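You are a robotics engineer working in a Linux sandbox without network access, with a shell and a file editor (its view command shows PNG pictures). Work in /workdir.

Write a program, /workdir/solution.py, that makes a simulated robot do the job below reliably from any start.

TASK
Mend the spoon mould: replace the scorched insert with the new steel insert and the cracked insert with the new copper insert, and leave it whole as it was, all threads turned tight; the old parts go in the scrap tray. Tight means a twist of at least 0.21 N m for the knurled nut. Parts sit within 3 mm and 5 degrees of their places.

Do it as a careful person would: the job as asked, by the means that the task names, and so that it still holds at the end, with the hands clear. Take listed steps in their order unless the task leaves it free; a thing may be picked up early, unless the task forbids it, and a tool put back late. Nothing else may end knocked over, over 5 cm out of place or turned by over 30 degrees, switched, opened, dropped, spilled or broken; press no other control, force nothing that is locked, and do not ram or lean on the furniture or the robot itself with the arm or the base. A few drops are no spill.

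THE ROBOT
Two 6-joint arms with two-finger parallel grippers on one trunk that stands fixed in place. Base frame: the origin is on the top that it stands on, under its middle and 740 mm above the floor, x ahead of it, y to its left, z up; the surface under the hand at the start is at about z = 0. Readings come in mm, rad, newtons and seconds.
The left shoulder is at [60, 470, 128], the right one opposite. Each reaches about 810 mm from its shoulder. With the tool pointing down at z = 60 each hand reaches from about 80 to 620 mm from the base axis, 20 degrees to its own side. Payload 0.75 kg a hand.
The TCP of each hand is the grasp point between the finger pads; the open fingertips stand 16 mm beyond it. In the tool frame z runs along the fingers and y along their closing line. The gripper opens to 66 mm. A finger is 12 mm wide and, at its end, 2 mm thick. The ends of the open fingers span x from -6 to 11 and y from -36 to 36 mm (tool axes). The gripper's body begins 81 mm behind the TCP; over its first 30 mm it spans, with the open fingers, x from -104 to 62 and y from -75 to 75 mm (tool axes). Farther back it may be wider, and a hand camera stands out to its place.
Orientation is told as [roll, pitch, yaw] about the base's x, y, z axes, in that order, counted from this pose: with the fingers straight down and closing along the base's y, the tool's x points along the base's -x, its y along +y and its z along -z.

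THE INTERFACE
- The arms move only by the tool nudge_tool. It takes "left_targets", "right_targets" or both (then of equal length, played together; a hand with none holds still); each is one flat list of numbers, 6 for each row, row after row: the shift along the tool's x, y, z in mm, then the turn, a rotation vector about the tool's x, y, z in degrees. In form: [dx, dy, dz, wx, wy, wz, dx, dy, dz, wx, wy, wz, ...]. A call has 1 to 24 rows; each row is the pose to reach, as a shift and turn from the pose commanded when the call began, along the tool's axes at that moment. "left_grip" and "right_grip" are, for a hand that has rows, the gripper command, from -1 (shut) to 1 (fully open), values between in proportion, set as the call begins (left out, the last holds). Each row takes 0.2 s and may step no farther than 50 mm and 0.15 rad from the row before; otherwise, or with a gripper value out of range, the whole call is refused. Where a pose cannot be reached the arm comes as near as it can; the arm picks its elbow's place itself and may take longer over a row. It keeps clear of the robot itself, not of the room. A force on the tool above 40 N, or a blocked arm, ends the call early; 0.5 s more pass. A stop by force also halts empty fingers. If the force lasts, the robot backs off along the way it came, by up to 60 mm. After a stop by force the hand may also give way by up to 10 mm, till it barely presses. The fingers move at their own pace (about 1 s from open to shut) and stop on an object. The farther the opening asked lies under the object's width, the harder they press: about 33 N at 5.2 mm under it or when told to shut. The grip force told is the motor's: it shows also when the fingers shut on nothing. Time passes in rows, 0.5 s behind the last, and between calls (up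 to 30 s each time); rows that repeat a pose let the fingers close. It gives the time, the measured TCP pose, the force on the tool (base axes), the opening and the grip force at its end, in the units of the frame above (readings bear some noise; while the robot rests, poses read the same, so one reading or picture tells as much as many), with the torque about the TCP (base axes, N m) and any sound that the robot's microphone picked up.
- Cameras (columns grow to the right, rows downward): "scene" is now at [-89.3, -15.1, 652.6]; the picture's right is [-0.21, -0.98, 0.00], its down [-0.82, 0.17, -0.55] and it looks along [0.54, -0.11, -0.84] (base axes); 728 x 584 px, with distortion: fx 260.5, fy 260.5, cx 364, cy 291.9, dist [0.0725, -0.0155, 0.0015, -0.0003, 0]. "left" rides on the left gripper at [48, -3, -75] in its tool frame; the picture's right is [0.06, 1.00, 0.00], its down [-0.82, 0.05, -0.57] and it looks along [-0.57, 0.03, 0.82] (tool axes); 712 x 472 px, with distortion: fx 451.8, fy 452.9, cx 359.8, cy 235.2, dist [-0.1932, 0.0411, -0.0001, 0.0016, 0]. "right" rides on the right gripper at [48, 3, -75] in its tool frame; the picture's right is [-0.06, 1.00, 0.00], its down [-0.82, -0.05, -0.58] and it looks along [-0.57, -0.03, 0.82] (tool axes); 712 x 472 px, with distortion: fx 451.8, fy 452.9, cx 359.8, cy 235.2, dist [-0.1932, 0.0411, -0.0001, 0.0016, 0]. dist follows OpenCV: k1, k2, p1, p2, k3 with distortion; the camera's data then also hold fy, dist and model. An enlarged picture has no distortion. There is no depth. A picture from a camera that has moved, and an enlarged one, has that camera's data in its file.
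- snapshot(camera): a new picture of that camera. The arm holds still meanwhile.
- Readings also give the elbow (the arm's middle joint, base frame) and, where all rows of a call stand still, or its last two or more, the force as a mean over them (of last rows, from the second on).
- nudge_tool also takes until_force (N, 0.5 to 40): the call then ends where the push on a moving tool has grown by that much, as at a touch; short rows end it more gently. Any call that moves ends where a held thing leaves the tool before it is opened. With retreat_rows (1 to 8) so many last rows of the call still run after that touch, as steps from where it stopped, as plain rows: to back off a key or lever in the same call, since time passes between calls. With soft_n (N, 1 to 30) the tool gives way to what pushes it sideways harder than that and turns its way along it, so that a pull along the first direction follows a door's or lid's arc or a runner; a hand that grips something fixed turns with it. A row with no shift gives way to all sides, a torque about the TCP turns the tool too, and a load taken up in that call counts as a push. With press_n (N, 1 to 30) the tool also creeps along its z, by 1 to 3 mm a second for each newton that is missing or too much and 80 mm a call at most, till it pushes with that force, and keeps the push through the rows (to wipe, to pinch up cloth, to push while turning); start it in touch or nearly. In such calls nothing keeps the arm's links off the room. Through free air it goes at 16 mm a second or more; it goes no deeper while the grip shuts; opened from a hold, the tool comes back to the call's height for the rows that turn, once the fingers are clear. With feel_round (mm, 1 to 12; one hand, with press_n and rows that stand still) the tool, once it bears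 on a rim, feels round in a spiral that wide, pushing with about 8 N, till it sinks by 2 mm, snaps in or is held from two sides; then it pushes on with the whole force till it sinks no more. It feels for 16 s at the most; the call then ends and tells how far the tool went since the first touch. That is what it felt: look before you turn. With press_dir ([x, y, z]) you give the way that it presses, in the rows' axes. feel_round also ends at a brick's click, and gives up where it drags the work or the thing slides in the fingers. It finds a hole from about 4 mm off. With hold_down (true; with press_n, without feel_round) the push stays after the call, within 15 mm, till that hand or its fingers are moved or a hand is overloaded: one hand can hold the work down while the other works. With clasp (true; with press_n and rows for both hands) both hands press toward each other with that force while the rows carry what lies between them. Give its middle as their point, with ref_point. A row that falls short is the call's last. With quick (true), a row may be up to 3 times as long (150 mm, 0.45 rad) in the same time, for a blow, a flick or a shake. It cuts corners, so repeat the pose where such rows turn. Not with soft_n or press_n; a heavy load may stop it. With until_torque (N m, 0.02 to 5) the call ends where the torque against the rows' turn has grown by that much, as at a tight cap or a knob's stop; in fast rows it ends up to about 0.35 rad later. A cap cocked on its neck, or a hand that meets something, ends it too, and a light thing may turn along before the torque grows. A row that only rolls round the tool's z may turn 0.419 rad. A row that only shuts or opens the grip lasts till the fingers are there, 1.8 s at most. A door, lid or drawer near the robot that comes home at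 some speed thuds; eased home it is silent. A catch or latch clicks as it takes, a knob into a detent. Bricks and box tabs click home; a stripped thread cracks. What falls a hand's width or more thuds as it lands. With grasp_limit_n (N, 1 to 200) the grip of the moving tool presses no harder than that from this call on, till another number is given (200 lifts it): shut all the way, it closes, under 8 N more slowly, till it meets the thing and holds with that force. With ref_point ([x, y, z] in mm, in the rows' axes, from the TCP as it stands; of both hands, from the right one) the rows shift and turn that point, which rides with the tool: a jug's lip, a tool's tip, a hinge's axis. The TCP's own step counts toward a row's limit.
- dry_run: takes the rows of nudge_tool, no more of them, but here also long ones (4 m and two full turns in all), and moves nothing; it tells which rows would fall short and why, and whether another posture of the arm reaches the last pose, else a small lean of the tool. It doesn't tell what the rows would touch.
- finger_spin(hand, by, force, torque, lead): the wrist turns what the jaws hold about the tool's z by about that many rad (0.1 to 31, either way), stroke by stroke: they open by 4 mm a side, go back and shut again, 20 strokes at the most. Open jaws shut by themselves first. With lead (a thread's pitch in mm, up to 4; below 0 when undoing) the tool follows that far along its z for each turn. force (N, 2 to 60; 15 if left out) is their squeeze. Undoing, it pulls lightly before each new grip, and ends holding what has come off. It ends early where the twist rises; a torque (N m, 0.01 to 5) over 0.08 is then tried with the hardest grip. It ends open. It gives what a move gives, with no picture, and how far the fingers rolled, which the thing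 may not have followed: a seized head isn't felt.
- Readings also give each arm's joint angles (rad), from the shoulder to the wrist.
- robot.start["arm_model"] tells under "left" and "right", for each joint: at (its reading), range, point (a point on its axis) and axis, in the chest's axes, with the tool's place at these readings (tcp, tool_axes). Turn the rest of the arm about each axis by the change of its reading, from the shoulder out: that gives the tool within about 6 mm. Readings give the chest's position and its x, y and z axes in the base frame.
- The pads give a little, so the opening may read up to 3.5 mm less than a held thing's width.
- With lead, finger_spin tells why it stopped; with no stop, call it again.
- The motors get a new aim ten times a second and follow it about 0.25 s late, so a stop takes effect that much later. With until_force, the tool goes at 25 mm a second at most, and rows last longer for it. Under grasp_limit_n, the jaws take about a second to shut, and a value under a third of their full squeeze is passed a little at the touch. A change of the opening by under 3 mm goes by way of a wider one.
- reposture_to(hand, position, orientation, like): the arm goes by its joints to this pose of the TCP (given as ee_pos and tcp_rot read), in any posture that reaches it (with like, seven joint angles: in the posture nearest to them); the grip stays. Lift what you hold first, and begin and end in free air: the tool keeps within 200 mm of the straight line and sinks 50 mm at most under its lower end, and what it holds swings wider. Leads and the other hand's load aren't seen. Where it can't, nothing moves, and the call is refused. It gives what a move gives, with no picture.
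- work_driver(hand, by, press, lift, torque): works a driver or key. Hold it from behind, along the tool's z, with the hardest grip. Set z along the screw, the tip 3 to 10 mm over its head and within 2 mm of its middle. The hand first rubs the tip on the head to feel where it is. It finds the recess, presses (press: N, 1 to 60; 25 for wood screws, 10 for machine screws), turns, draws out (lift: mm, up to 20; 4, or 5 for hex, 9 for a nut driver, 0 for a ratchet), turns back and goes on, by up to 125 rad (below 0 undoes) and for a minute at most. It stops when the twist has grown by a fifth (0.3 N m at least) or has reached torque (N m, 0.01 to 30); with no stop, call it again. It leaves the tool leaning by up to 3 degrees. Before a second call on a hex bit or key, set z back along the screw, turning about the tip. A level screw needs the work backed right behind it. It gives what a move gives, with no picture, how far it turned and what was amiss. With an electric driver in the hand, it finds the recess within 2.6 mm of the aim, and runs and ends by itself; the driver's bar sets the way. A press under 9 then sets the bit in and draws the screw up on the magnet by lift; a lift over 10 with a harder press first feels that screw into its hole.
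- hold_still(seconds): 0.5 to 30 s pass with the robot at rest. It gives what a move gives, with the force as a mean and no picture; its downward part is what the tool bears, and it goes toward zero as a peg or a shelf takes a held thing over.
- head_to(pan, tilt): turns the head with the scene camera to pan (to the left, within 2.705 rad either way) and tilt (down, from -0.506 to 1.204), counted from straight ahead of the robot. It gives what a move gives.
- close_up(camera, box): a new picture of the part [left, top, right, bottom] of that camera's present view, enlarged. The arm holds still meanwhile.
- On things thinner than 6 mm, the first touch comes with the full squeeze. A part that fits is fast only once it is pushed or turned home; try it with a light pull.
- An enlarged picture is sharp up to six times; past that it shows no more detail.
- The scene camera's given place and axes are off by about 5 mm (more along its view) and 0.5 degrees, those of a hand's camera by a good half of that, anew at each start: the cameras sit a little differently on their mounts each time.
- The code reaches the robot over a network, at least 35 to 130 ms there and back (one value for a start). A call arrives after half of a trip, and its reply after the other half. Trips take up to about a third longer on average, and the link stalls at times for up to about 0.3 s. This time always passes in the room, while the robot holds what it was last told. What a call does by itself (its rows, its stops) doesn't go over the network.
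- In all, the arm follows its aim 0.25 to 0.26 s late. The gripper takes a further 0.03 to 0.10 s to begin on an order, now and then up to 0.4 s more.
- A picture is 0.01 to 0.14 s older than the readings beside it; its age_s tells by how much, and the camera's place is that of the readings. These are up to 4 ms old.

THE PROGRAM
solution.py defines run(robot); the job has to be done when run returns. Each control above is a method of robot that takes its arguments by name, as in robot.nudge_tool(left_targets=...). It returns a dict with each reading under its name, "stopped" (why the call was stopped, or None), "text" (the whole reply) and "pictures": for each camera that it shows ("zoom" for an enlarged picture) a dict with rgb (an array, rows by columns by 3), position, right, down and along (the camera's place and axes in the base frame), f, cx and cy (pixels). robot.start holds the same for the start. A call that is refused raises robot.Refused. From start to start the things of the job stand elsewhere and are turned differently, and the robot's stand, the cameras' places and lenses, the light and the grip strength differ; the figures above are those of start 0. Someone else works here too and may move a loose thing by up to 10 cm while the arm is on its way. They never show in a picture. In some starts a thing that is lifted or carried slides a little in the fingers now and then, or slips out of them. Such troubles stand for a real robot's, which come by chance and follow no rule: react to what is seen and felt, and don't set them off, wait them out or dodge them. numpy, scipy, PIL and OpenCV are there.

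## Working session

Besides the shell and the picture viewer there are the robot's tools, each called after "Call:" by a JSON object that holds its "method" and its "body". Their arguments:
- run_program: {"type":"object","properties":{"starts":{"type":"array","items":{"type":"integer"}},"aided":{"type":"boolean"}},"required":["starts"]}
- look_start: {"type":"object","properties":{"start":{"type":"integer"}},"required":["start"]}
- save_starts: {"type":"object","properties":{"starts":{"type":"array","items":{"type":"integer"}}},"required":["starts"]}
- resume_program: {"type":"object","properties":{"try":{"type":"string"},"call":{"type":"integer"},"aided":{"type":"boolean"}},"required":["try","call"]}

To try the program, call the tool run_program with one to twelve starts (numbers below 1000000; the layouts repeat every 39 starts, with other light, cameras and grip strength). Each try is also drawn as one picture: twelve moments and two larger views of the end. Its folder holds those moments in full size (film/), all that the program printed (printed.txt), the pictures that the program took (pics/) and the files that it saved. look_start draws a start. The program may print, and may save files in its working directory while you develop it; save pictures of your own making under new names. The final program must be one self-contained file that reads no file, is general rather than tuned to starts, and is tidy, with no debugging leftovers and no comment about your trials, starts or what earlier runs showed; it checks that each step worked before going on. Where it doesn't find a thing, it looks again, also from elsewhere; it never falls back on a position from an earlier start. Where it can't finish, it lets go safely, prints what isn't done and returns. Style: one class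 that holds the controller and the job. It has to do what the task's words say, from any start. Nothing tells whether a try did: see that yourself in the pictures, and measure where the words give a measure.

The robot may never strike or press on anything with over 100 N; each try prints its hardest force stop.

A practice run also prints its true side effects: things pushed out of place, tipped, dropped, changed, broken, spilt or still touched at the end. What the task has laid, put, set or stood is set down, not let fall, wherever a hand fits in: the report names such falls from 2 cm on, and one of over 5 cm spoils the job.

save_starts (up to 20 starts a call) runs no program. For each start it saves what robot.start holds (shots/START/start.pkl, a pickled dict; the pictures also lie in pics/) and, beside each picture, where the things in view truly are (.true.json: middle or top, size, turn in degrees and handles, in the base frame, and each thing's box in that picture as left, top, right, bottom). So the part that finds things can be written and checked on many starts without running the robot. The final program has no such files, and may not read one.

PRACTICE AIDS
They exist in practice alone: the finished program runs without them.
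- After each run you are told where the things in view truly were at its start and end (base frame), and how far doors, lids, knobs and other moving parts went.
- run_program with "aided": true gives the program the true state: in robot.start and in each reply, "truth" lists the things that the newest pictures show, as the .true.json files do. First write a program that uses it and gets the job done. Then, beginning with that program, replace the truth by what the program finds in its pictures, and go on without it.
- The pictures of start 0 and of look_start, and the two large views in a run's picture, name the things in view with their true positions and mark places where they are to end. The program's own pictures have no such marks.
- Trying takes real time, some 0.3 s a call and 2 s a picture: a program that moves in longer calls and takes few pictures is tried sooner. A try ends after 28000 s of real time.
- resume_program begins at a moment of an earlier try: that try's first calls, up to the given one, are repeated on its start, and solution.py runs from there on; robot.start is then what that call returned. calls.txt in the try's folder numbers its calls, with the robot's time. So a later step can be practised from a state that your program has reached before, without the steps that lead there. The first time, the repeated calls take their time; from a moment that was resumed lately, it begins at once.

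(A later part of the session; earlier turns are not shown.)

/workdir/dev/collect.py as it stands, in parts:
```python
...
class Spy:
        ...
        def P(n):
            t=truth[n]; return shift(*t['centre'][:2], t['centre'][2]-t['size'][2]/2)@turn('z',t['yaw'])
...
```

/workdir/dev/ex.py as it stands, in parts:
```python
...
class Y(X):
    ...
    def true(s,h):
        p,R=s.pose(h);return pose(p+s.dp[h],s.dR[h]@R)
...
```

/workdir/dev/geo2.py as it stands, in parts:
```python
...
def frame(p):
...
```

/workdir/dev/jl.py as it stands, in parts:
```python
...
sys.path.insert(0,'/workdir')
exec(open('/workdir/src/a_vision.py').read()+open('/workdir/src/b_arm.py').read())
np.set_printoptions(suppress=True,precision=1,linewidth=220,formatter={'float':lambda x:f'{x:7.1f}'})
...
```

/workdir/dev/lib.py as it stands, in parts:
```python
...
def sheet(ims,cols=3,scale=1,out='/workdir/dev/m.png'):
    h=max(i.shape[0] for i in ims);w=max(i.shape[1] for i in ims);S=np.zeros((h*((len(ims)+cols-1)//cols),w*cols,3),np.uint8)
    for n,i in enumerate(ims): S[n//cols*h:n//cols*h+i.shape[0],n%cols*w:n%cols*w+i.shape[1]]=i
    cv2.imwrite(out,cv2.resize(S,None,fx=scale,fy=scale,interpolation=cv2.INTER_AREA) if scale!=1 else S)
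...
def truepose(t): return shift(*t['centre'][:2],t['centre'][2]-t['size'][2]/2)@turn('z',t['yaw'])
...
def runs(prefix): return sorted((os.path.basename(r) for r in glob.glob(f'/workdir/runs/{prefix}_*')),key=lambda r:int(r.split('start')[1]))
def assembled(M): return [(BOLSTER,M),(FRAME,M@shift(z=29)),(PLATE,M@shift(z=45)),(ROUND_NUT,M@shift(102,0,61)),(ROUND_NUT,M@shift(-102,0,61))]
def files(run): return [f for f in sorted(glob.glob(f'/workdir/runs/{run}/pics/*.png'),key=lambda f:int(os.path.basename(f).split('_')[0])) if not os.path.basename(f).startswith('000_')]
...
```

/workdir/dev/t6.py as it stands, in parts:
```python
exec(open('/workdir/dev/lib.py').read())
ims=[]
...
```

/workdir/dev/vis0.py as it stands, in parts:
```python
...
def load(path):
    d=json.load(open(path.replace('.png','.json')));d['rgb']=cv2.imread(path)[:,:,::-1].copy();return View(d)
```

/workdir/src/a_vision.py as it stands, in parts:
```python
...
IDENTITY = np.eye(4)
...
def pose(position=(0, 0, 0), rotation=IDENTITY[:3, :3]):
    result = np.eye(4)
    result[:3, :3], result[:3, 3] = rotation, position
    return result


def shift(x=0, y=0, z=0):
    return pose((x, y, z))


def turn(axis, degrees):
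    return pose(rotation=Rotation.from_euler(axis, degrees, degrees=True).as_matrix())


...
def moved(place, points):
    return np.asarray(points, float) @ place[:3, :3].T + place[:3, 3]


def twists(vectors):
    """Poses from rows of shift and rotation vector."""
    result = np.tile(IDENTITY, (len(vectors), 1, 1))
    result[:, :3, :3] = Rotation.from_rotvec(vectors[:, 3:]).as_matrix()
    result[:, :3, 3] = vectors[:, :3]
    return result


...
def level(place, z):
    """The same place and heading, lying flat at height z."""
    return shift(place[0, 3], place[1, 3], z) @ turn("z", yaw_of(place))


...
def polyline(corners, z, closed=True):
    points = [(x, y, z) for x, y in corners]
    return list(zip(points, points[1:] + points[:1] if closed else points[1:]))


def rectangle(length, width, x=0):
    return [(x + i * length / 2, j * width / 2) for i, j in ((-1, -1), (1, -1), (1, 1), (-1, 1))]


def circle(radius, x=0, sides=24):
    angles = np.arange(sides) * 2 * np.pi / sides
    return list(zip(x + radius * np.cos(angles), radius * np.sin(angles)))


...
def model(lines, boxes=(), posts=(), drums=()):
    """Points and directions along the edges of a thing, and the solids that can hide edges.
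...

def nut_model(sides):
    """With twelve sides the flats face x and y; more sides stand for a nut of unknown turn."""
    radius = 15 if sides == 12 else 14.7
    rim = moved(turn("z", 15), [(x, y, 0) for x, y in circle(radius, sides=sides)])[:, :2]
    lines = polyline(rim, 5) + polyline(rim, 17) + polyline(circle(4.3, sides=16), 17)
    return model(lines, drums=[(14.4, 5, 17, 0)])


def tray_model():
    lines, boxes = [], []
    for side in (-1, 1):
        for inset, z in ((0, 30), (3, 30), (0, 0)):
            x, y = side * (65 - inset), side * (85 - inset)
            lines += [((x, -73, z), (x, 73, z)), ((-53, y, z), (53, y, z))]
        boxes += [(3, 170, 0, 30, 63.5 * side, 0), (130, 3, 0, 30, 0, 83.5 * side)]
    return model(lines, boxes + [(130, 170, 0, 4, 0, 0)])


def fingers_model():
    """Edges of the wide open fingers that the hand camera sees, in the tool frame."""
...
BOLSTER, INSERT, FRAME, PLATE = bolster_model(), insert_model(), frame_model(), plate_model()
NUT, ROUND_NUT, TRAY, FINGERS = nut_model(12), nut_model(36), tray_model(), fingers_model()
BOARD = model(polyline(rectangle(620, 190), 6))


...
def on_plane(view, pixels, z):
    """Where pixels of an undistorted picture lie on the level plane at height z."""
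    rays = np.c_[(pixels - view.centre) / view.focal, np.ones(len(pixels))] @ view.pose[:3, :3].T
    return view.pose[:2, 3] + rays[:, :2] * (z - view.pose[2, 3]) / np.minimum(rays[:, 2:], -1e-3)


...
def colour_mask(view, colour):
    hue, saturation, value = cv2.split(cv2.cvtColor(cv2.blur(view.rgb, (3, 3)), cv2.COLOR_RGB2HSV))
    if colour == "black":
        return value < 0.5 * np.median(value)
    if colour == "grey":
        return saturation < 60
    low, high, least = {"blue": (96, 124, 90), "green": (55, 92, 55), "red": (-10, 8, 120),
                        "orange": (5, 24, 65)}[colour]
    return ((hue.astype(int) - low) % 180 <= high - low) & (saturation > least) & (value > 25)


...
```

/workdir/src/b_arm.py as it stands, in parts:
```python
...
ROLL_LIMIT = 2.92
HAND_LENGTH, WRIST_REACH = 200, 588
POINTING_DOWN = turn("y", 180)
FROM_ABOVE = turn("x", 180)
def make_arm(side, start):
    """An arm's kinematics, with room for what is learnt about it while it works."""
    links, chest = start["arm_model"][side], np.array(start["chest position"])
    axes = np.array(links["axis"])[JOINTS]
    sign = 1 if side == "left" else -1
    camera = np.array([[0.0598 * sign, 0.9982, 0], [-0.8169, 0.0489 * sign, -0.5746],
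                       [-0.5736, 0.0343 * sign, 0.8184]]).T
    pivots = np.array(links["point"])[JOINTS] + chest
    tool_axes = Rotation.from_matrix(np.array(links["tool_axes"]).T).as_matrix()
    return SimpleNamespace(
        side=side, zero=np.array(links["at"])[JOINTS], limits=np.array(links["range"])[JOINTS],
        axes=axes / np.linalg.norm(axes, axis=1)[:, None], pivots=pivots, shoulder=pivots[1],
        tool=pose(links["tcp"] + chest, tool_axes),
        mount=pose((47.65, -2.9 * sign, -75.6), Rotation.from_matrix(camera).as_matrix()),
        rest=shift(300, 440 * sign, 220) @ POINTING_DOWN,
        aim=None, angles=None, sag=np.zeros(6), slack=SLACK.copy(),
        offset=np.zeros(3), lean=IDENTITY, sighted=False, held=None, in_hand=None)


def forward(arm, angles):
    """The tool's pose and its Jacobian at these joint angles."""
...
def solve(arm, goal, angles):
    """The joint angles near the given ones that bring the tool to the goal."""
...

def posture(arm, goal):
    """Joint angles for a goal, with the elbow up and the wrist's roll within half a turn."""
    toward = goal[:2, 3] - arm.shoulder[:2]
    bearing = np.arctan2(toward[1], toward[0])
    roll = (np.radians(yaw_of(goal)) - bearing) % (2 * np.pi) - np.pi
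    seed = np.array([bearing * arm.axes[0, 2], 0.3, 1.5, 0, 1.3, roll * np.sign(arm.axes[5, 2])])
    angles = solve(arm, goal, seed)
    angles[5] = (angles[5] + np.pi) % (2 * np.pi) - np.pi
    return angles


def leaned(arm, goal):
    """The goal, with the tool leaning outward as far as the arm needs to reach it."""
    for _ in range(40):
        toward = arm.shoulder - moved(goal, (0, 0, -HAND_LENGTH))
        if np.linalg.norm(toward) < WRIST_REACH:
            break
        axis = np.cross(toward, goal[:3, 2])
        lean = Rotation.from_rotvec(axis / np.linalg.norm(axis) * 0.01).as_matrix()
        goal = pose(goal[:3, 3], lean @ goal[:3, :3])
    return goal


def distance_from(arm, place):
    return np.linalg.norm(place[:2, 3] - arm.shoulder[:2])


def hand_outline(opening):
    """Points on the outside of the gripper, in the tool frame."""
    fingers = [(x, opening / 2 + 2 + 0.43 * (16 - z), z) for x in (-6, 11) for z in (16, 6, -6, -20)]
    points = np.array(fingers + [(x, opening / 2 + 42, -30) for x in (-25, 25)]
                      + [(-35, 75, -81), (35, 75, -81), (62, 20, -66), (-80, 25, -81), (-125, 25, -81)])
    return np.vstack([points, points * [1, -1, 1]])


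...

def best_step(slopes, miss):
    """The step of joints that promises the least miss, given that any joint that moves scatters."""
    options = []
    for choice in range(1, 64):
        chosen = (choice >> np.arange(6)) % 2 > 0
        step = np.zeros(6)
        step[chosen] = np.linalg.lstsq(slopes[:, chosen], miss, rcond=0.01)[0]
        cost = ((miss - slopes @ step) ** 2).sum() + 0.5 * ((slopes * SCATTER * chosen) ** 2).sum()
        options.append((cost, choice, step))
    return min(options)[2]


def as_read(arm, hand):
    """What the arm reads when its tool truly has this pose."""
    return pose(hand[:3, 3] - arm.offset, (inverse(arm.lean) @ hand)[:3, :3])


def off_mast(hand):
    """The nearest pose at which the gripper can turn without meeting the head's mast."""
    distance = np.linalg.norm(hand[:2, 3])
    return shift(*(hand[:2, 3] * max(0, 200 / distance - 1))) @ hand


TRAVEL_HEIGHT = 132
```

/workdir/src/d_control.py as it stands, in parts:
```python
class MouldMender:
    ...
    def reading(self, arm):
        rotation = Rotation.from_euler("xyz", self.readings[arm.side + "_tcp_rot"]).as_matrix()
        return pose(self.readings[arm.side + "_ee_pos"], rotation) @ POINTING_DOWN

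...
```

View /workdir/dev/m.png

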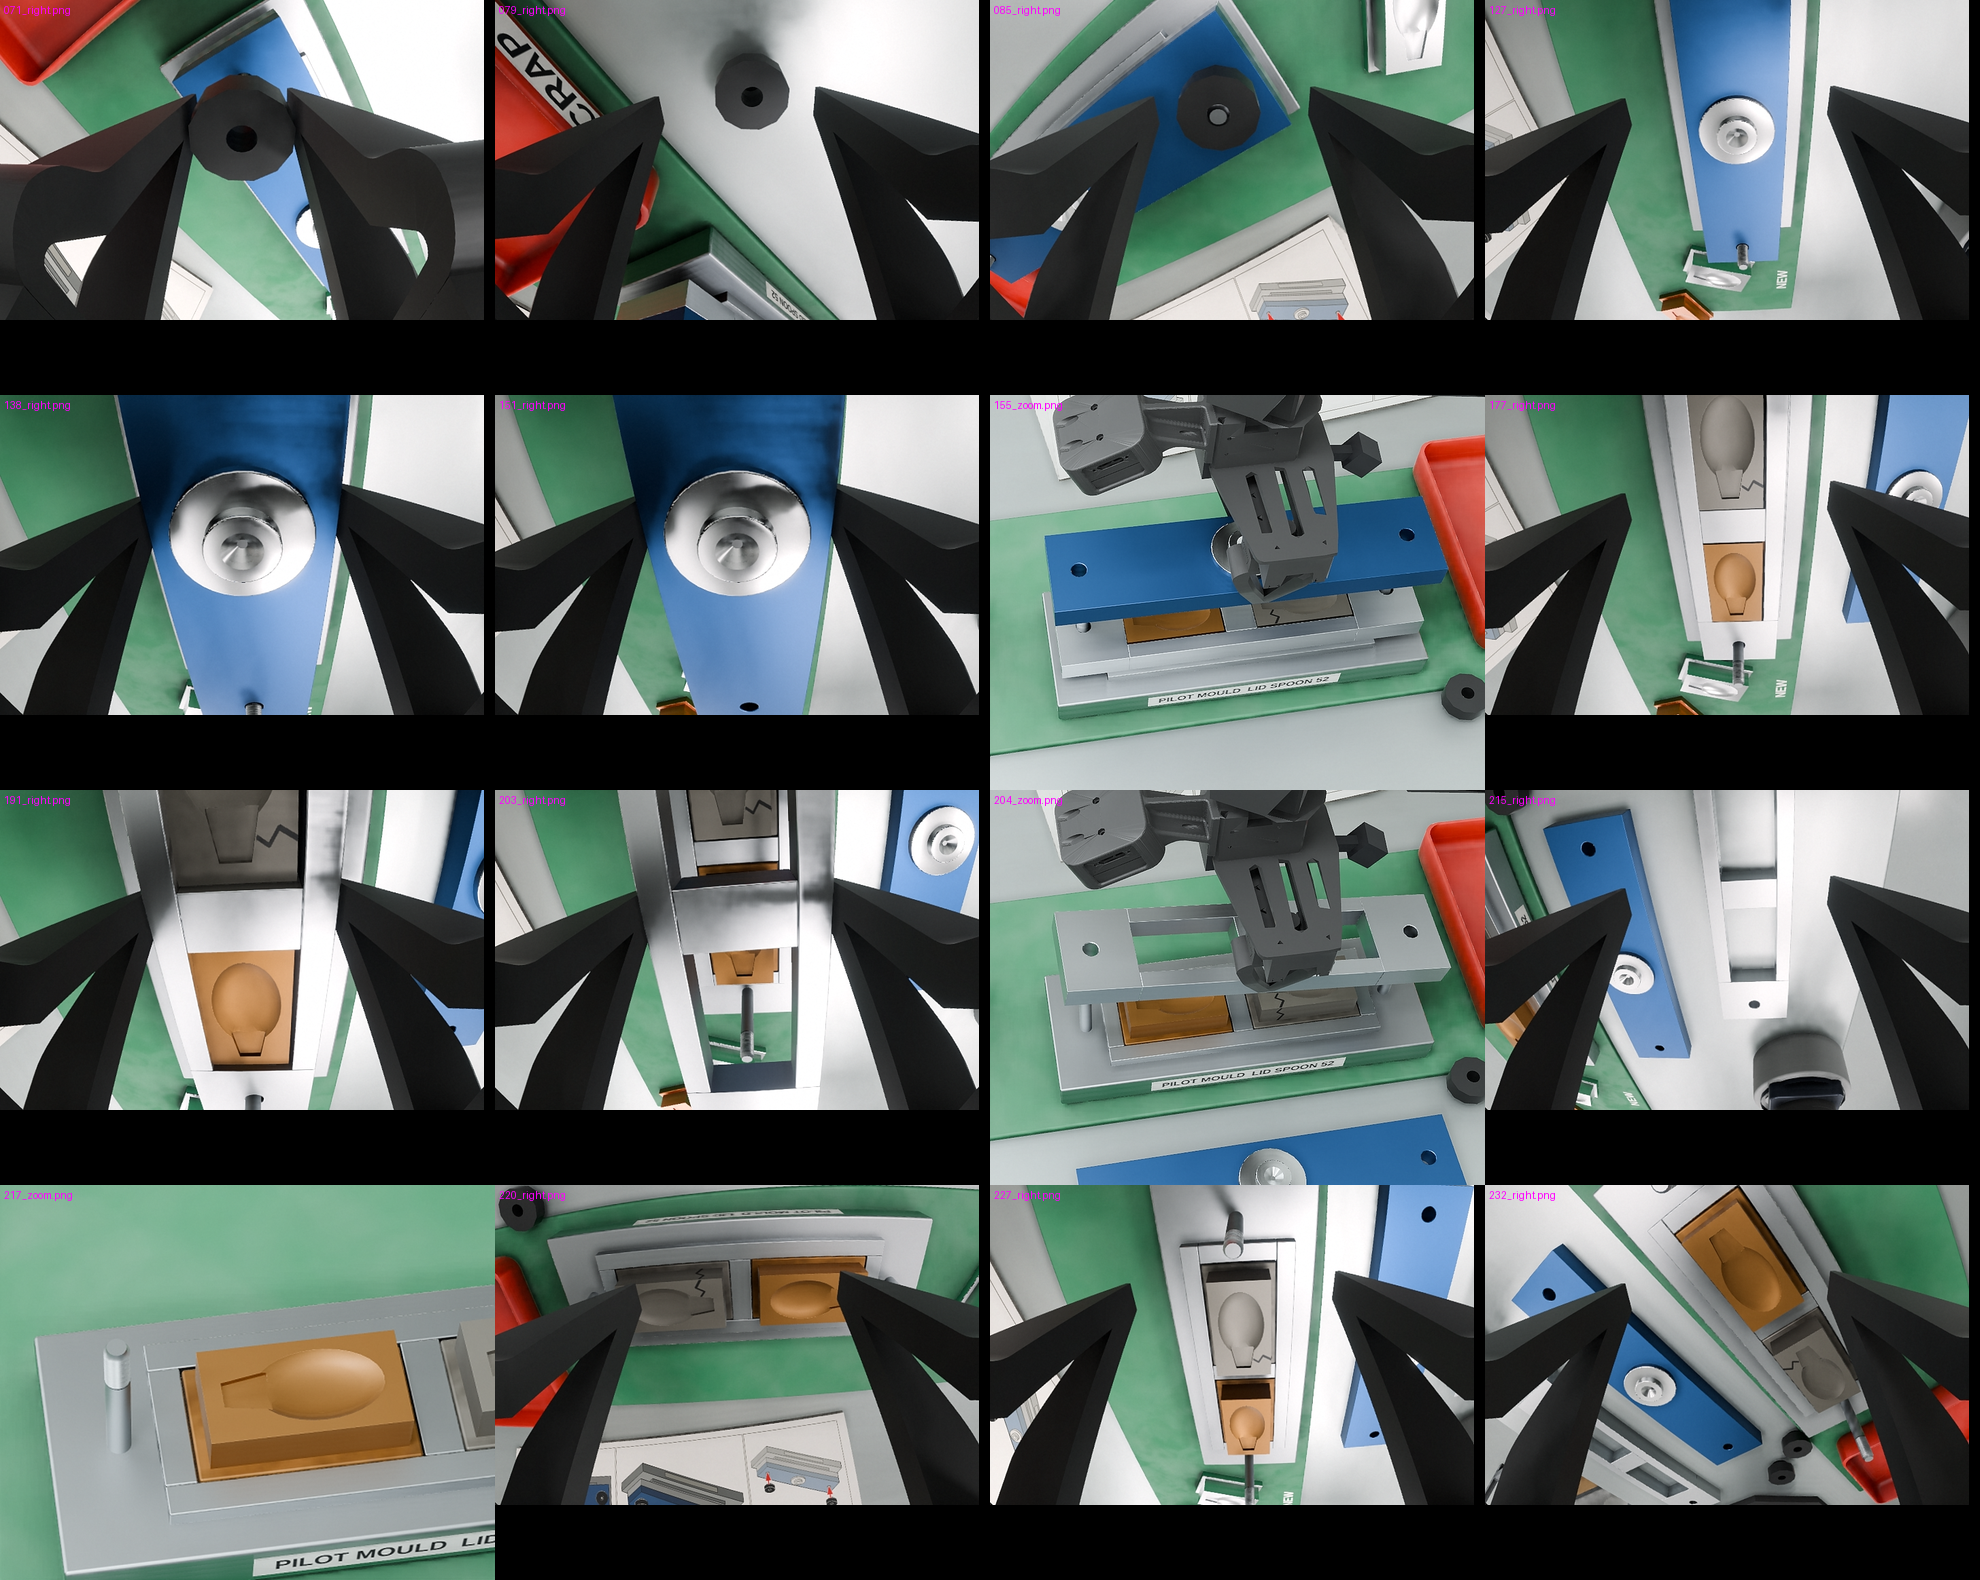

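```bash
cd /workdir && python - <<'EOF'
import re
a=open('src/a_vision.py').read()
old=a[a.index('def nut_model(sides):'):a.index('def tray_model():')]
a=a.replace(old,'''def nut_model():
    lines = polyline(circle(14.7, sides=36), 5) + polyline(circle(14.7, sides=36), 17)
    return model(lines + polyline(circle(4.3, sides=16), 17), drums=[(14.4, 5, 17, 0)])


''')
a=a.replace('''NUT, ROUND_NUT, TRAY, FINGERS = nut_model(12), nut_model(36), tray_model(), fingers_model()
BOARD = model(polyline(rectangle(620, 190), 6))
''','''NUT, TRAY, FINGERS = nut_model(), tray_model(), fingers_model()
BOARD = model(polyline(rectangle(620, 190), 6))
GRIPPER = SimpleNamespace(boxes=[(50, 110, -81, 16, 0, 0), (200, 150, -250, -66, -20, 0)], cylinders=[])
''')
a=a.replace('''    """Where pixels of an undistorted picture lie on the level plane at height z."""
    rays = np.c_[(pixels - view.centre) / view.focal, np.ones(len(pixels))] @ view.pose[:3, :3].T
''','''    """Where pixels of a picture lie on the level plane at height z."""
    rays = cv2.undistortPoints(((pixels - view.centre) / view.focal)[None], np.eye(3), view.lens)
    rays = np.c_[rays.reshape(-1, 2), np.ones(len(pixels))] @ view.pose[:3, :3].T
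''')
a=a.replace('''"orange": (5, 24, 65)}[colour]''','''"copper": (4, 19, 50), "brown": (5, 26, 65)}[colour]''')
open('src/a_vision.py','w').write(a)
b=open('src/b_arm.py').read()
b=b.replace('''

TRAVEL_HEIGHT = 132
''','').replace('''HAND_LENGTH, WRIST_REACH = 200, 588
''','''HAND_LENGTH, WRIST_REACH, TRAVEL_HEIGHT = 200, 588, 132
''')
old=b[b.index('def hand_outline(opening):'):b.index('def best_step(')]
b=b.replace(old,'')
b=b.replace("offset=np.zeros(3), lean=IDENTITY, sighted=False, held=None, in_hand=None)","offset=np.zeros(3), lean=IDENTITY, held=None, in_hand=None, resting=False)")
b=b.rstrip('\n')+'''


def plan(arm, goals, pace):
    """Joint angles that take the hand along straight lines through the goals, pace apart."""
    path = [arm.angles]
    for goal in goals:
        goal = leaned(arm, as_read(arm, goal))
        first, last = path[-1], posture(arm, goal)
        start, slopes = forward(arm, first)
        line, way = goal[:3, 3] - start[:3, 3], last - first
        count = np.ceil(max(np.linalg.norm(line) / pace, np.linalg.norm(slopes[3:] @ way) / 0.1, 0.1))
        shares = np.arange(1, count + 1) / count
        if count > 2 and pace > 10:
            shares = np.r_[0.3 / count, shares[:-1], 1 - 0.4 / count, 1 - 0.1 / count, 1]
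        for share in shares:
            between = first + share * way
            place = pose(start[:3, 3] + share * line, forward(arm, between)[0][:3, :3])
            path.append(solve(arm, leaned(arm, place), between))
    return path[1:]


def shoulder_step(arm, angles, rise):
    """The turn of the shoulder alone that raises the tool by that much."""
    return np.eye(6)[1] * rise / forward(arm, angles)[1][2, 1]


def poised(arm, hand, height):
    """The pose above a hand's pose from which the shoulder alone brings it down there."""
    angles = posture(arm, as_read(arm, hand))
    return as_true(arm, forward(arm, angles + shoulder_step(arm, angles, height))[0])
'''
b=b.replace('''def off_mast(hand):''','''def as_true(arm, reading):
    return pose(reading[:3, 3] + arm.offset, (arm.lean @ reading)[:3, :3])


def off_mast(hand):''')
old=b[b.index('def posture(arm, goal):'):b.index('def leaned(')]
b=b.replace(old,'''def wrist_roll(arm, hands):
    """The bearing of upright hands from the shoulder, and their turn from the wrist's middle."""
    toward = hands[..., :2, 3] - arm.shoulder[:2]
    bearing = np.arctan2(toward[..., 1], toward[..., 0])
    return bearing, (np.arctan2(hands[..., 1, 0], hands[..., 0, 0]) - bearing) % (2 * np.pi) - np.pi


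def posture(arm, goal):
    """Joint angles for a goal, with the elbow up and the wrist's roll within half a turn."""
    bearing, roll = wrist_roll(arm, goal)
    seed = np.array([bearing * arm.axes[0, 2], 0.3, 1.5, 0, 1.3, roll * np.sign(arm.axes[5, 2])])
    angles = solve(arm, goal, seed)
    angles[5] = (angles[5] + np.pi) % (2 * np.pi) - np.pi
    return angles


''')
b=b.replace('''def distance_from(arm, place):
    return np.linalg.norm(place[:2, 3] - arm.shoulder[:2])
''','''def distance_from(arm, places):
    return np.linalg.norm(places[..., :2, 3] - arm.shoulder[:2], axis=-1)
''')
open('src/b_arm.py','w').write(b)
EOF
cat > src/c_parts.py <<'EOF'


# ---------------------------------------------------------------- the parts and room for them

BOARD_TOP, TRAY_FLOOR = 6, 4
PITCH, THREAD_LENGTH = 1.25, 8.6
AMPLE_ROOM = 25


def make_part(name, shape, colour, seat=None):
    """A part. Its entry is the height over its seat at which it first meets the mould."""
    size, width, grip, entry = {
        id(NUT): ((30, 30, 17), 29, (0, 0, 19), 18.6), id(PLATE): ((240, 56, 16), 56, (-3, 0, 19.5), 34.6),
        id(FRAME): ((240, 56, 16), 56, (-3, 0, 19.5), 50.6),
        id(INSERT): ((72, 42, 23), 34, (-3, 0, 26), 7)}[id(shape)]
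    return SimpleNamespace(
        name=name, shape=shape, colour=colour, size=np.array(size, float), width=width, entry=entry,
        opening=min(66, width + 14), grip=shift(*grip) @ FROM_ABOVE, seat=seat,
        seated=seat is not None, place=None, spot=None, arm=None)


def footprint(part):
    x, y = np.meshgrid(*(np.linspace(-side / 2, side / 2, 2 + int(side / 22)) for side in part.size[:2]))
    return np.c_[x.ravel(), y.ravel(), np.zeros(x.size)]


def hand_outline(opening):
    """Points on the outside of the gripper, in the tool frame."""
    fingers = [(x, opening / 2 + 2 + 0.43 * (16 - z), z) for x in (-6, 11) for z in (16, 6, -6, -20)]
    points = np.array(fingers + [(x, opening / 2 + 42, -30) for x in (-25, 25)]
                      + [(-35, 75, -81), (35, 75, -81), (62, 20, -66), (-80, 25, -81), (-125, 25, -81)])
    return np.vstack([points, points * [1, -1, 1]])


def obstacle(place, half, top, radius=0):
    """An upright block of that half size, grown all round by the radius."""
    return SimpleNamespace(place=level(place, 0), half=np.array(half), top=top, radius=radius)


def blocks_of(part, place):
    """The room that a part takes up, and that which the fingers need beside it."""
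    top = place[2, 3] + part.size[2]
    if part.shape is NUT:
        return [obstacle(place, (0, 0), top, 28)]
    return [obstacle(place, part.size[:2] / 2, top), obstacle(place, (12, part.opening / 2 + 10), top)]


def gap(points, block):
    """Level distance of points from an obstacle; below zero within it."""
    beyond = np.abs((points[..., :2] - block.place[:2, 3]) @ block.place[:2, :2]) - block.half
    outside = np.linalg.norm(np.maximum(beyond, 0), axis=-1)
    return outside + np.minimum(beyond.max(-1), 0) - block.radius


def placed(places, points):
    return points @ places[:, :3, :3].transpose(0, 2, 1) + places[:, None, :3, 3]


def clearance(places, points, blocks):
    """For each of the places, how far these points of a thing stay from the obstacles."""
    points = placed(places, points)
    room = np.full(len(places), np.inf)
    for block in blocks:
        room = np.minimum(room, np.where(points[..., 2] < block.top + 6, gap(points, block), np.inf).min(1))
    return room


def hand_room(arm, hands, opening, blocks):
    """By how much the hand, at each of the poses, is within reach and clear of the obstacles."""
    distance = distance_from(arm, hands)
    spare_roll = 100 * (ROLL_LIMIT - np.abs(wrist_roll(arm, hands)[1]))
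    return np.min([570 - distance, distance - 170, spare_roll,
                   clearance(hands, hand_outline(opening), blocks)], axis=0)


def free_spots(part, holds, blocks, board):
    """Places where the part lies flat and each (arm, grip) can hold it, and the room they leave."""
    x, y, yaw = (values.ravel() for values in np.mgrid[0:420:10, -380:300:10, 0:360:15])
    spots = twists(np.c_[x, y, 0 * x, 0 * x, 0 * x, np.radians(yaw)])
    spots = spots[(clearance(spots, np.zeros((1, 3)), blocks) > part.size[1] / 2)
                  & np.all([distance_from(arm, spots) < 570 for arm, _ in holds], axis=0)]
    points = placed(spots, footprint(part))
    off_board = gap(points, obstacle(board, (310, 95), BOARD_TOP))
    room = np.minimum(np.maximum(off_board.min(1), -off_board.max(1)) + 5, points[..., 0].min(1) + 30)
    spots[:, 2, 3] = BOARD_TOP * (off_board.max(1) < 0)
    spots, room = spots[room > 12], room[room > 12]
    room = np.minimum(room, clearance(spots, footprint(part), blocks))
    spots, room = spots[room > 0], room[room > 0]
    for arm, grip in holds:
        room = np.minimum(room, hand_room(arm, spots @ grip, part.opening, blocks))
    return spots[room > 0], np.minimum(room[room > 0], AMPLE_ROOM)


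def effort(spots, place):
    """A small cost for carrying a part far, or turning it much, from a place to the spots."""
    turning = 1 - spots[:, :2, 0] @ place[:2, 0]
    return 0.015 * np.linalg.norm(spots[:, :2, 3] - place[:2, 3], axis=1) + 0.5 * turning


def best_pair(part, spots, room, place):
    """Two of the spots that leave the most room for two like parts, and that room."""
    costs = effort(spots, place)
    order = np.argsort(costs - room)[:6000]
    spots, room, costs = spots[order], room[order], costs[order]
    best = -np.inf, None, None, 0
    for first in range(0, len(spots), 1 + len(spots) // 120):
        apart = clearance(spots, footprint(part), blocks_of(part, spots[first]))
        both = np.minimum(np.minimum(room, room[first]), apart + 5)
        worth = both - costs - costs[first]
        second = np.argmax(worth)
        if worth[second] > best[0]:
            best = worth[second], spots[first], spots[second], both[second]
    return best[1:]


def fixed_obstacles(arms, mould, tray, board):
    """The robot, the mould, the tray and the leaflet that leans behind the board."""
    back = np.sign(board[0, 1])
    return [obstacle(IDENTITY, (0, 0), 700, 55), *(obstacle(pose(arm.shoulder), (0, 0), 300, 100) for arm in arms),
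            obstacle(mould, (125, 45), 30), obstacle(mould, (120, 28), 86), obstacle(tray, (65, 85), 36),
            obstacle(board @ shift(y=back * 300), (310, 200), 0),
            obstacle(board @ shift(y=back * 380), (310, 200), 300)]


def require(condition, trouble):
    if not condition:
        raise RuntimeError(trouble)
EOF
sed -i 's/ROUND_NUT/NUT/g' dev/lib.py
python - <<'EOF'
import json,glob,pickle
d=pickle.load(open('/workdir/shots/6/start.pkl','rb'));print(d.keys())
print(json.load(open(glob.glob('/workdir/shots/6/pics/*scene*.true.json')[0])))
EOF
ls shots; cat dev/lay.py | head -40
```

```text
dict_keys(['stopped', 'text', 'clock', 'left_ee_pos', 'left_tcp_rot', 'left_wrist_force', 'left_ft_torque', 'left_width', 'left_grasp_force', 'left_joint angles', 'left_elbow', 'right_ee_pos', 'right_tcp_rot', 'right_wrist_force', 'right_ft_torque', 'right_width', 'right_grasp_force', 'right_joint angles', 'right_elbow', 'chest position', 'chest axes', 'head pan, tilt', 'pictures', 'arm_model'])
{'time_s': 0.0, 'things': [{'name': 'mould bolster', 'centre': [267.0, -149.0, 45.0], 'size': [250.0, 90.0, 79.0], 'yaw': -90.0, 'tilt': 0, 'foot_top_z': [6.0, 85.0], 'box': [346, 269, 457, 316]}, {'name': 'steel insert', 'centre': [295.0, 53.0, 17.0], 'size': [72.0, 42.0, 23.0], 'yaw': 159.0, 'tilt': 0, 'foot_top_z': [6.0, 29.0], 'box': [303, 277, 329, 308]}, {'name': 'copper insert', 'centre': [344.0, 149.0, 17.0], 'size': [72.0, 42.0, 23.0], 'yaw': 114.0, 'tilt': 0, 'foot_top_z': [6.0, 29.0], 'box': [259, 266, 293, 294]}, {'name': 'retainer frame', 'centre': [267.0, -149.0, 43.0], 'size': [240.0, 56.0, 16.0], 'yaw': -90.0, 'tilt': 0, 'foot_top_z': [35.0, 51.0], 'box': [349, 281, 455, 304]}, {'name': 'sprue plate', 'centre': [267.0, -149.0, 63.0], 'size': [240.0, 56.0,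 25.0], 'yaw': -90.0, 'tilt': 0, 'foot_top_z': [51.0, 76.0], 'box': [349, 263, 458, 300]}, {'name': 'knurled nut', 'centre': [267.0, -47.0, 75.0], 'size': [30.0, 30.0, 17.0], 'yaw': -90.0, 'tilt': 0, 'foot_top_z': [67.0, 84.0], 'box': [351, 276, 365, 290]}, {'name': 'knurled nut', 'centre': [268.0, -251.0, 75.0], 'size': [30.0, 30.0, 17.0], 'yaw': -90.0, 'tilt': 0, 'foot_top_z': [67.0, 84.0], 'box': [440, 264, 454, 278]}, {'name': 'mould scrap', 'top': [306.0, -376.0, 10.0], 'size': [124.0, 164.0], 'yaw': -89.0}, {'name': 'scrap tray', 'centre': [306.0, -376.0, 21.0], 'size': [130.0, 170.0, 30.0], 'yaw': -89.0, 'tilt': 0, 'foot_top_z': [6.0, 36.0], 'box': [451, 233, 529, 300]}, {'name': 'red spoon case', 'centre': [367.0, 350.0, 10.0], 'size': [62.0, 36.0, 19.0], 'yaw': 178.0, 'tilt': 0, 'foot_top_z': [0.0, 19.0], 'box': [179, 269, 202, 296]}, {'name': 'mould leaflet', 'centre': [550.0, -245.0, 133.0], 'size': [420.0, 193.0, 265.0], 'yaw': -82.0, 'tilt': 0, 'foot_top_z': [0.0, 265.0], 'box': [329, 86, 507, 248]}, {'name': 'yellow spoon case', 'centre': [488.0, 310.0, 10.0], 'size': [62.0, 36.0, 19.0], 'yaw': -174.0, 'tilt': 0, 'foot_top_z': [0.0, 19.0], 'box': [205, 231, 222, 255]}, {'name': 'green spoon case', 'centre': [627.0, 410.0, 10.0], 'size': [62.0, 36.0, 19.0], 'yaw': 172.0, 'tilt': 0, 'foot_top_z': [0.0, 19.0], 'box': [169, 198, 192, 219]}, {'name': 'blue t-shirt', 'centre': [331.0, -700.0, 22.0], 'corners': [[201.0, -571.0, 11.0], [198.0, -828.0, 14.0], [495.0, -828.0, 6.0], [466.0, -575.0, 5.0]], 'top_z': 73.0, 'own_corners': [[491.0, -810.0, 40.0], [221.0, -801.0, 34.0], [174.0, -678.0, 20.0], [469.0, -654.0, 36.0]], 'lies_open': 0.23, 'neck': [297.0, -576.0, 44.0], 'box': [541, 187, 699, 296]}, {'name': 'laundry basket', 'centre': [335.0, -700.0, 25.0], 'size':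 [265.0, 330.0, 50.0], 'yaw': -90.0, 'tilt': 0, 'foot_top_z': [0.0, 50.0], 'box': [528, 182, 717, 307]}, {'name': 'service board', 'centre': [303.0, -141.0, 3.0], 'size': [620.0, 190.0, 6.0], 'yaw': -89.0, 'tilt': 0, 'foot_top_z': [0.0, 6.0], 'box': [268, 243, 529, 336]}]}
0
1
10
11
12
13
14
15
16
17
18
19
2
3
4
5
6
7
8
9
import json,numpy as np,cv2,glob
ims=[]
for s in range(20):
    T={}
    for f in glob.glob(f'../shots/{s}/pics/*.true.json'):
        d=json.load(open(f));d=d if isinstance(d,list) else d.get('things',d)
        for t in d: T[t['name']+str(t.get('centre'))]=t
    if s==0: print([t for t in T.values() if t['name'] in('mould leaflet','scrap tray','steel insert','mould scrap')])
    im=np.full((360,560,3),255,np.uint8);px=lambda p:(int(250-p[1]*.5),int(320-p[0]*.5))
    cv2.circle(im,px((0,0)),22,(0,0,0),1)
    for y in(-470,470): cv2.circle(im,px((60,y)),58,(0,0,0),1);cv2.circle(im,px((60,y)),270,(200,200,200),1)
    for t in T.values():
        if 'centre' not in t or 'size' not in t: continue
        c=np.array(t['centre'][:2]);a=np.radians(t.get('yaw',0));R=np.array([[np.cos(a),-np.sin(a)],[np.sin(a),np.cos(a)]]);sx,sy=t['size'][:2]
        P=c+np.array([[1,1],[1,-1],[-1,-1],[-1,1]])*[sx/2,sy/2]@R.T
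        col={'steel insert':(90,90,90),'copper insert':(0,128,255),'scrap tray':(0,0,255),'service board':(0,160,0),'mould bolster':(255,0,0),'mould leaflet':(200,0,200)}.get(t['name'],(180,180,180))
        cv2.polylines(im,[np.array([px(p) for p in P])],True,col,1,cv2.LINE_AA)
        if 'insert' in t['name']: cv2.line(im,px(c),px(c+R[:,0]*36),col,2);cv2.putText(im,str(t.get('tilt')),px(c+[0,-40]),0,.4,col)
    cv2.putText(im,str(s),(5,20),0,.7,(0,0,0));cv2.rectangle(im,(0,0),(559,359),(0,0,0));ims.append(im)
cv2.imwrite('m.png',np.vstack([np.hstack(ims[i:i+4]) for i in range(0,20,4)]))
```

```bash
cd /workdir && cat > dev/t7.py <<'EOF'
exec(open('/workdir/dev/lib.py').read())
ims=[]
for s in range(20):
    T={}
    for f in glob.glob(f'/workdir/shots/{s}/pics/*.true.json'):
        for t in json.load(open(f))['things']: T[t['name']]=t
    st=pickle.load(open(f'/workdir/shots/{s}/start.pkl','rb')); L,R=arms=[make_arm(a,st) for a in('left','right')]
    im=np.full((330,480,3),255,np.uint8);px=lambda p:(int(200-p[1]*.5),int(290-p[0]*.5))
    def rect(P,size,col): cv2.polylines(im,[np.array([px(p) for p in moved(P,[(x,y,0) for x,y in rectangle(*size[:2])])])],True,col,1,cv2.LINE_AA)
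    def hand(H,col): cv2.line(im,px(H[:2,3]),px(moved(H,(-125,0,0))),col,1)
    cv2.circle(im,px((0,0)),25,(0,0,0),1)
    for y in(-470,470): cv2.circle(im,px((60,y)),50,(0,0,0),1);cv2.circle(im,px((60,y)),285,(220,220,220),1)
    for n,t in T.items():
        if 'centre' in t and 'size' in t: rect(truepose(t),t['size'],{'steel insert':(90,90,90),'copper insert':(0,128,255),'scrap tray':(0,0,255),'service board':(0,160,0),'mould bolster':(255,0,0),'mould leaflet':(200,0,200)}.get(n,(180,180,180)))
    t0=time.time()
    M,B,Y=(truepose(T[n]) for n in('mould bolster','service board','scrap tray'))
    fixed=fixed_obstacles(arms,M,Y,B)
    new=[]
    for n in('steel insert','copper insert'):
        if n in T: p=make_part(n,INSERT,'grey');p.place=truepose(T[n]);new.append(p)
    plate=make_part('p',PLATE,'blue',IDENTITY)
    blocks=fixed+[b for p in new for b in blocks_of(p,p.place)]
    sp,ro=free_spots(plate,[(R,plate.grip)],blocks,B)
    a,b,r=best_pair(plate,sp,ro,M)
    out=[s,len(sp),'pair %.0f'%r]
    if a is not None:
        for P in(a,b): rect(P,plate.size,(255,128,0));hand(P@plate.grip,(255,200,150));blocks+=blocks_of(plate,P)
    for side in(1,-1):
        nut=make_part('n',NUT,'black',shift(102*side,0,61));arm=min(arms,key=lambda a:distance_from(a,M@nut.seat))
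        sp,ro=free_spots(nut,[(arm,nut.grip)],blocks,B);i=np.argmax(ro-effort(sp,M@nut.seat));out+=['nut',arm.side[0],'%.0f'%ro[i]]
        cv2.circle(im,px(sp[i][:2,3]),7,(0,0,0),-1);blocks+=blocks_of(nut,sp[i])
    for p in new:
        bl=[x for x in blocks if np.abs(x.place[:2,3]-p.place[:2,3]).max()>1]
        opts=[(hand_room(arm,(p.place@turn('z',sp)@p.grip)[None],48,bl)[0],arm,sp) for arm in(R,L) for sp in(0,180)]
        out+=[p.name[:2],np.array([o[0] for o in opts]).round()]
        cv2.line(im,px(p.place[:2,3]),px(moved(p.place,(36,0,0))),(0,0,0),2)
        if opts[0][0]<3:
            _,arm,spin=max(opts,key=lambda o:o[0])
            sp,ro=free_spots(p,[(arm,turn('z',spin)@p.grip),(R,p.grip)],bl,B);i=np.argmax(ro-effort(sp,p.place));out+=['relay %.0f'%ro[i]]
            rect(sp[i],p.size,(0,200,200));hand(sp[i]@p.grip,(0,200,200))
    print(*out,'%.1fs'%(time.time()-t0))
    cv2.putText(im,str(s),(5,20),0,.7,(0,0,0));cv2.rectangle(im,(0,0),(479,329),(0,0,0));ims.append(im)
sheet(ims,4)
EOF
python dev/t7.py
```

```text
0 1025 pair 25 nut r 25 nut r 25 st [-156. -162.  -54.  -55.] relay 8 co [-20. -14.  50.  42.] relay 17 2.9s
1 1128 pair 25 nut r 25 nut r 22 st [-66. -65.  39.  39.] relay 10 co [9. 4. 9. 4.] 2.5s
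2 710 pair 25 nut r 16 nut l 25 st [-0. -1. -0. -1.] relay 24 co [-221. -216.   51.   56.] relay 8 2.6s
3 974 pair 25 nut r 25 nut r 22 st [ 36.  35. -87. -85.] co [-85. -90.  62.  67.] relay 10 2.4sTraceback (most recent call last):
  File "/workdir/dev/t7.py", line 39, in <module>
    sp,ro=free_spots(p,[(arm,turn('z',spin)@p.grip),(R,p.grip)],bl,B);i=np.argmax(ro-effort(sp,p.place));out+=['relay %.0f'%ro[i]]
                                                                        ~~~~~~~~~^^^^^^^^^^^^^^^^^^^^^^^
    return _wrapfunc(a, 'argmax', axis=axis, out=out, **kwds)
    return bound(*args, **kwds)
ValueError: attempt to get argmax of an empty sequence
```

View /workdir/dev/m.png

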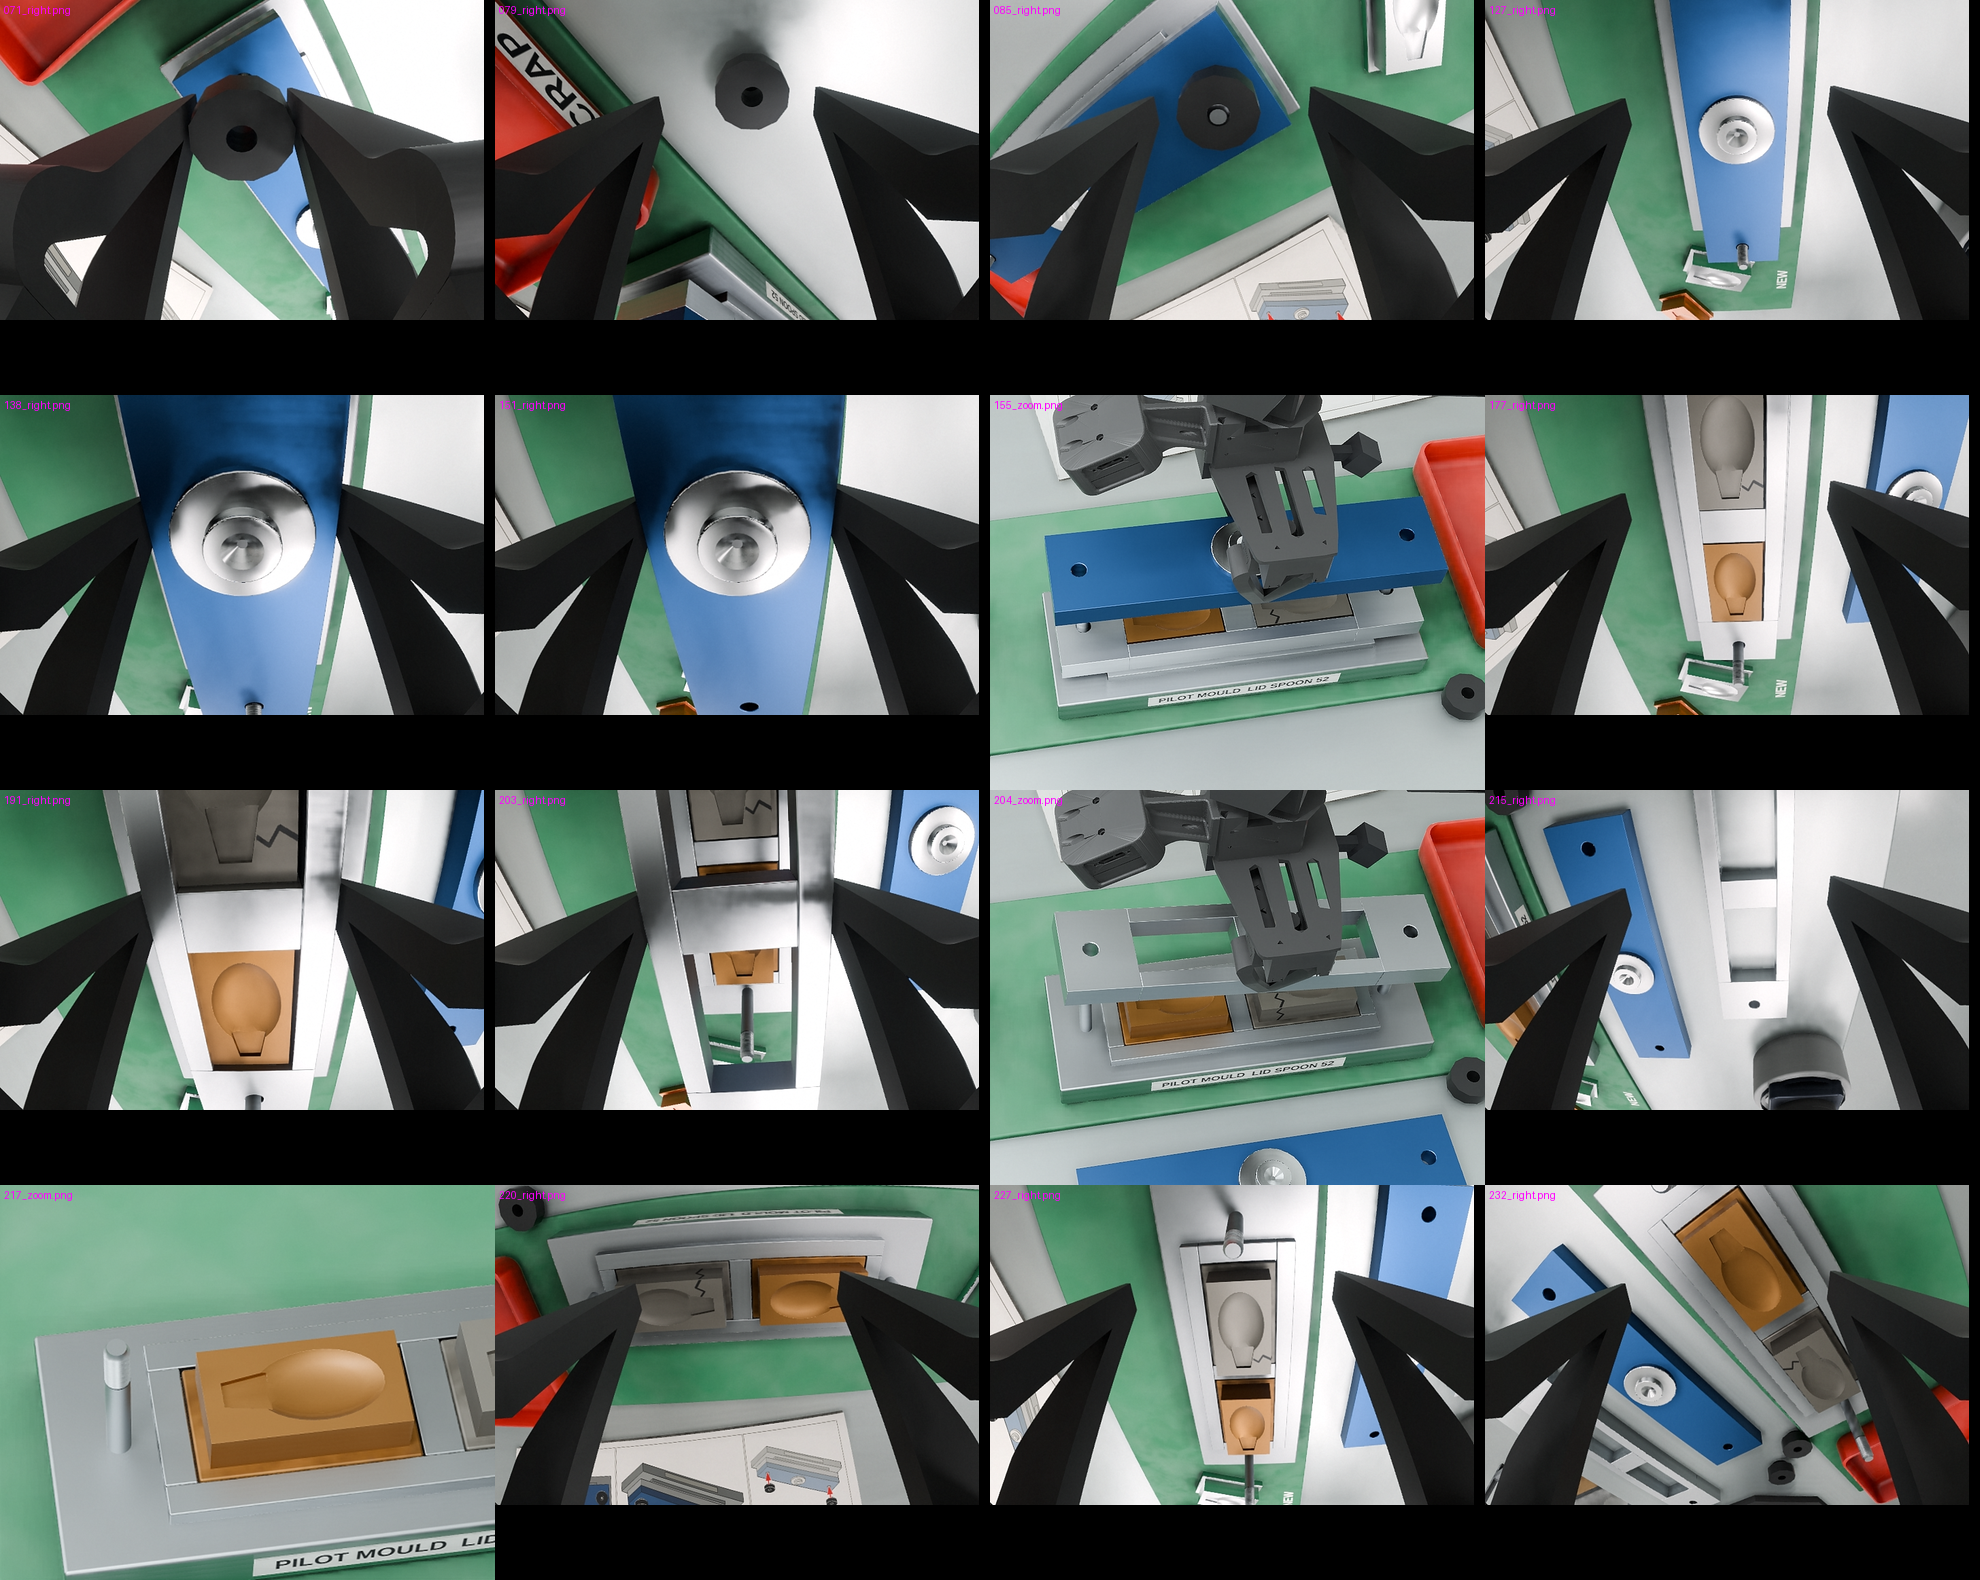

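```bash
cd /workdir && python - <<'EOF'
s=open('dev/t7.py').read()
s=s.replace("""    sp,ro=free_spots(plate,""","""    sp,ro=free_spots(new[0],[(L,new[0].grip),(R,new[0].grip)],blocks,B);i=np.argmax(ro-effort(sp,shift(150,150)));keep=blocks_of(new[0],sp[i]);blocks+=keep;rect(sp[i],(72,42),(0,255,0));r0=ro[i]
    sp,ro=free_spots(plate,""").replace("out=[s,len(sp),","out=[s,'res %.0f'%r0,len(sp),").replace("for x in blocks if np.abs","for x in blocks if not any(x is k for k in keep) and np.abs")
open('dev/t7.py','w').write(s)
c=open('src/c_parts.py').read()
c=c.replace("np.min([570 - distance, distance - 170, spare_roll,","np.min([3 * (570 - distance), distance - 170, spare_roll,")
open('src/c_parts.py','w').write(c)
EOF
python dev/t7.py
```

```text
0 res 25 1025 pair 25 nut r 25 nut r 25 st [-469. -486.  -54.  -55.] relay 25 co [-59. -42.  50.  42.] relay 25 3.7s
1 res 25 943 pair 25 nut r 22 nut r 18 st [-199. -196.   39.   39.] relay 25 co [9. 4. 9. 4.] 3.1s
2 res 25 344 pair 15 nut r 17 nut l 25 st [-0. -1. -0. -1.] relay 24 co [-662. -648.   51.   56.] relay 20 2.9s
3 res 25 768 pair 16 nut r 25 nut r 25 st [  21.   20. -260. -255.] co [-254. -271.   62.   67.] relay 25 3.0s
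4 res 25 206 pair 8 nut r 25 nut l 25 st [-461. -452.   17.   47.] relay 25 co [-14.  14. -14.  14.] relay 25 3.3sTraceback (most recent call last):
  File "/workdir/dev/t7.py", line 16, in <module>
    M,B,Y=(truepose(T[n]) for n in('mould bolster','service board','scrap tray'))
    ^^^^^
  File "/workdir/dev/t7.py", line 16, in <genexpr>
    M,B,Y=(truepose(T[n]) for n in('mould bolster','service board','scrap tray'))
                    ~^^^
KeyError: 'service board'
```

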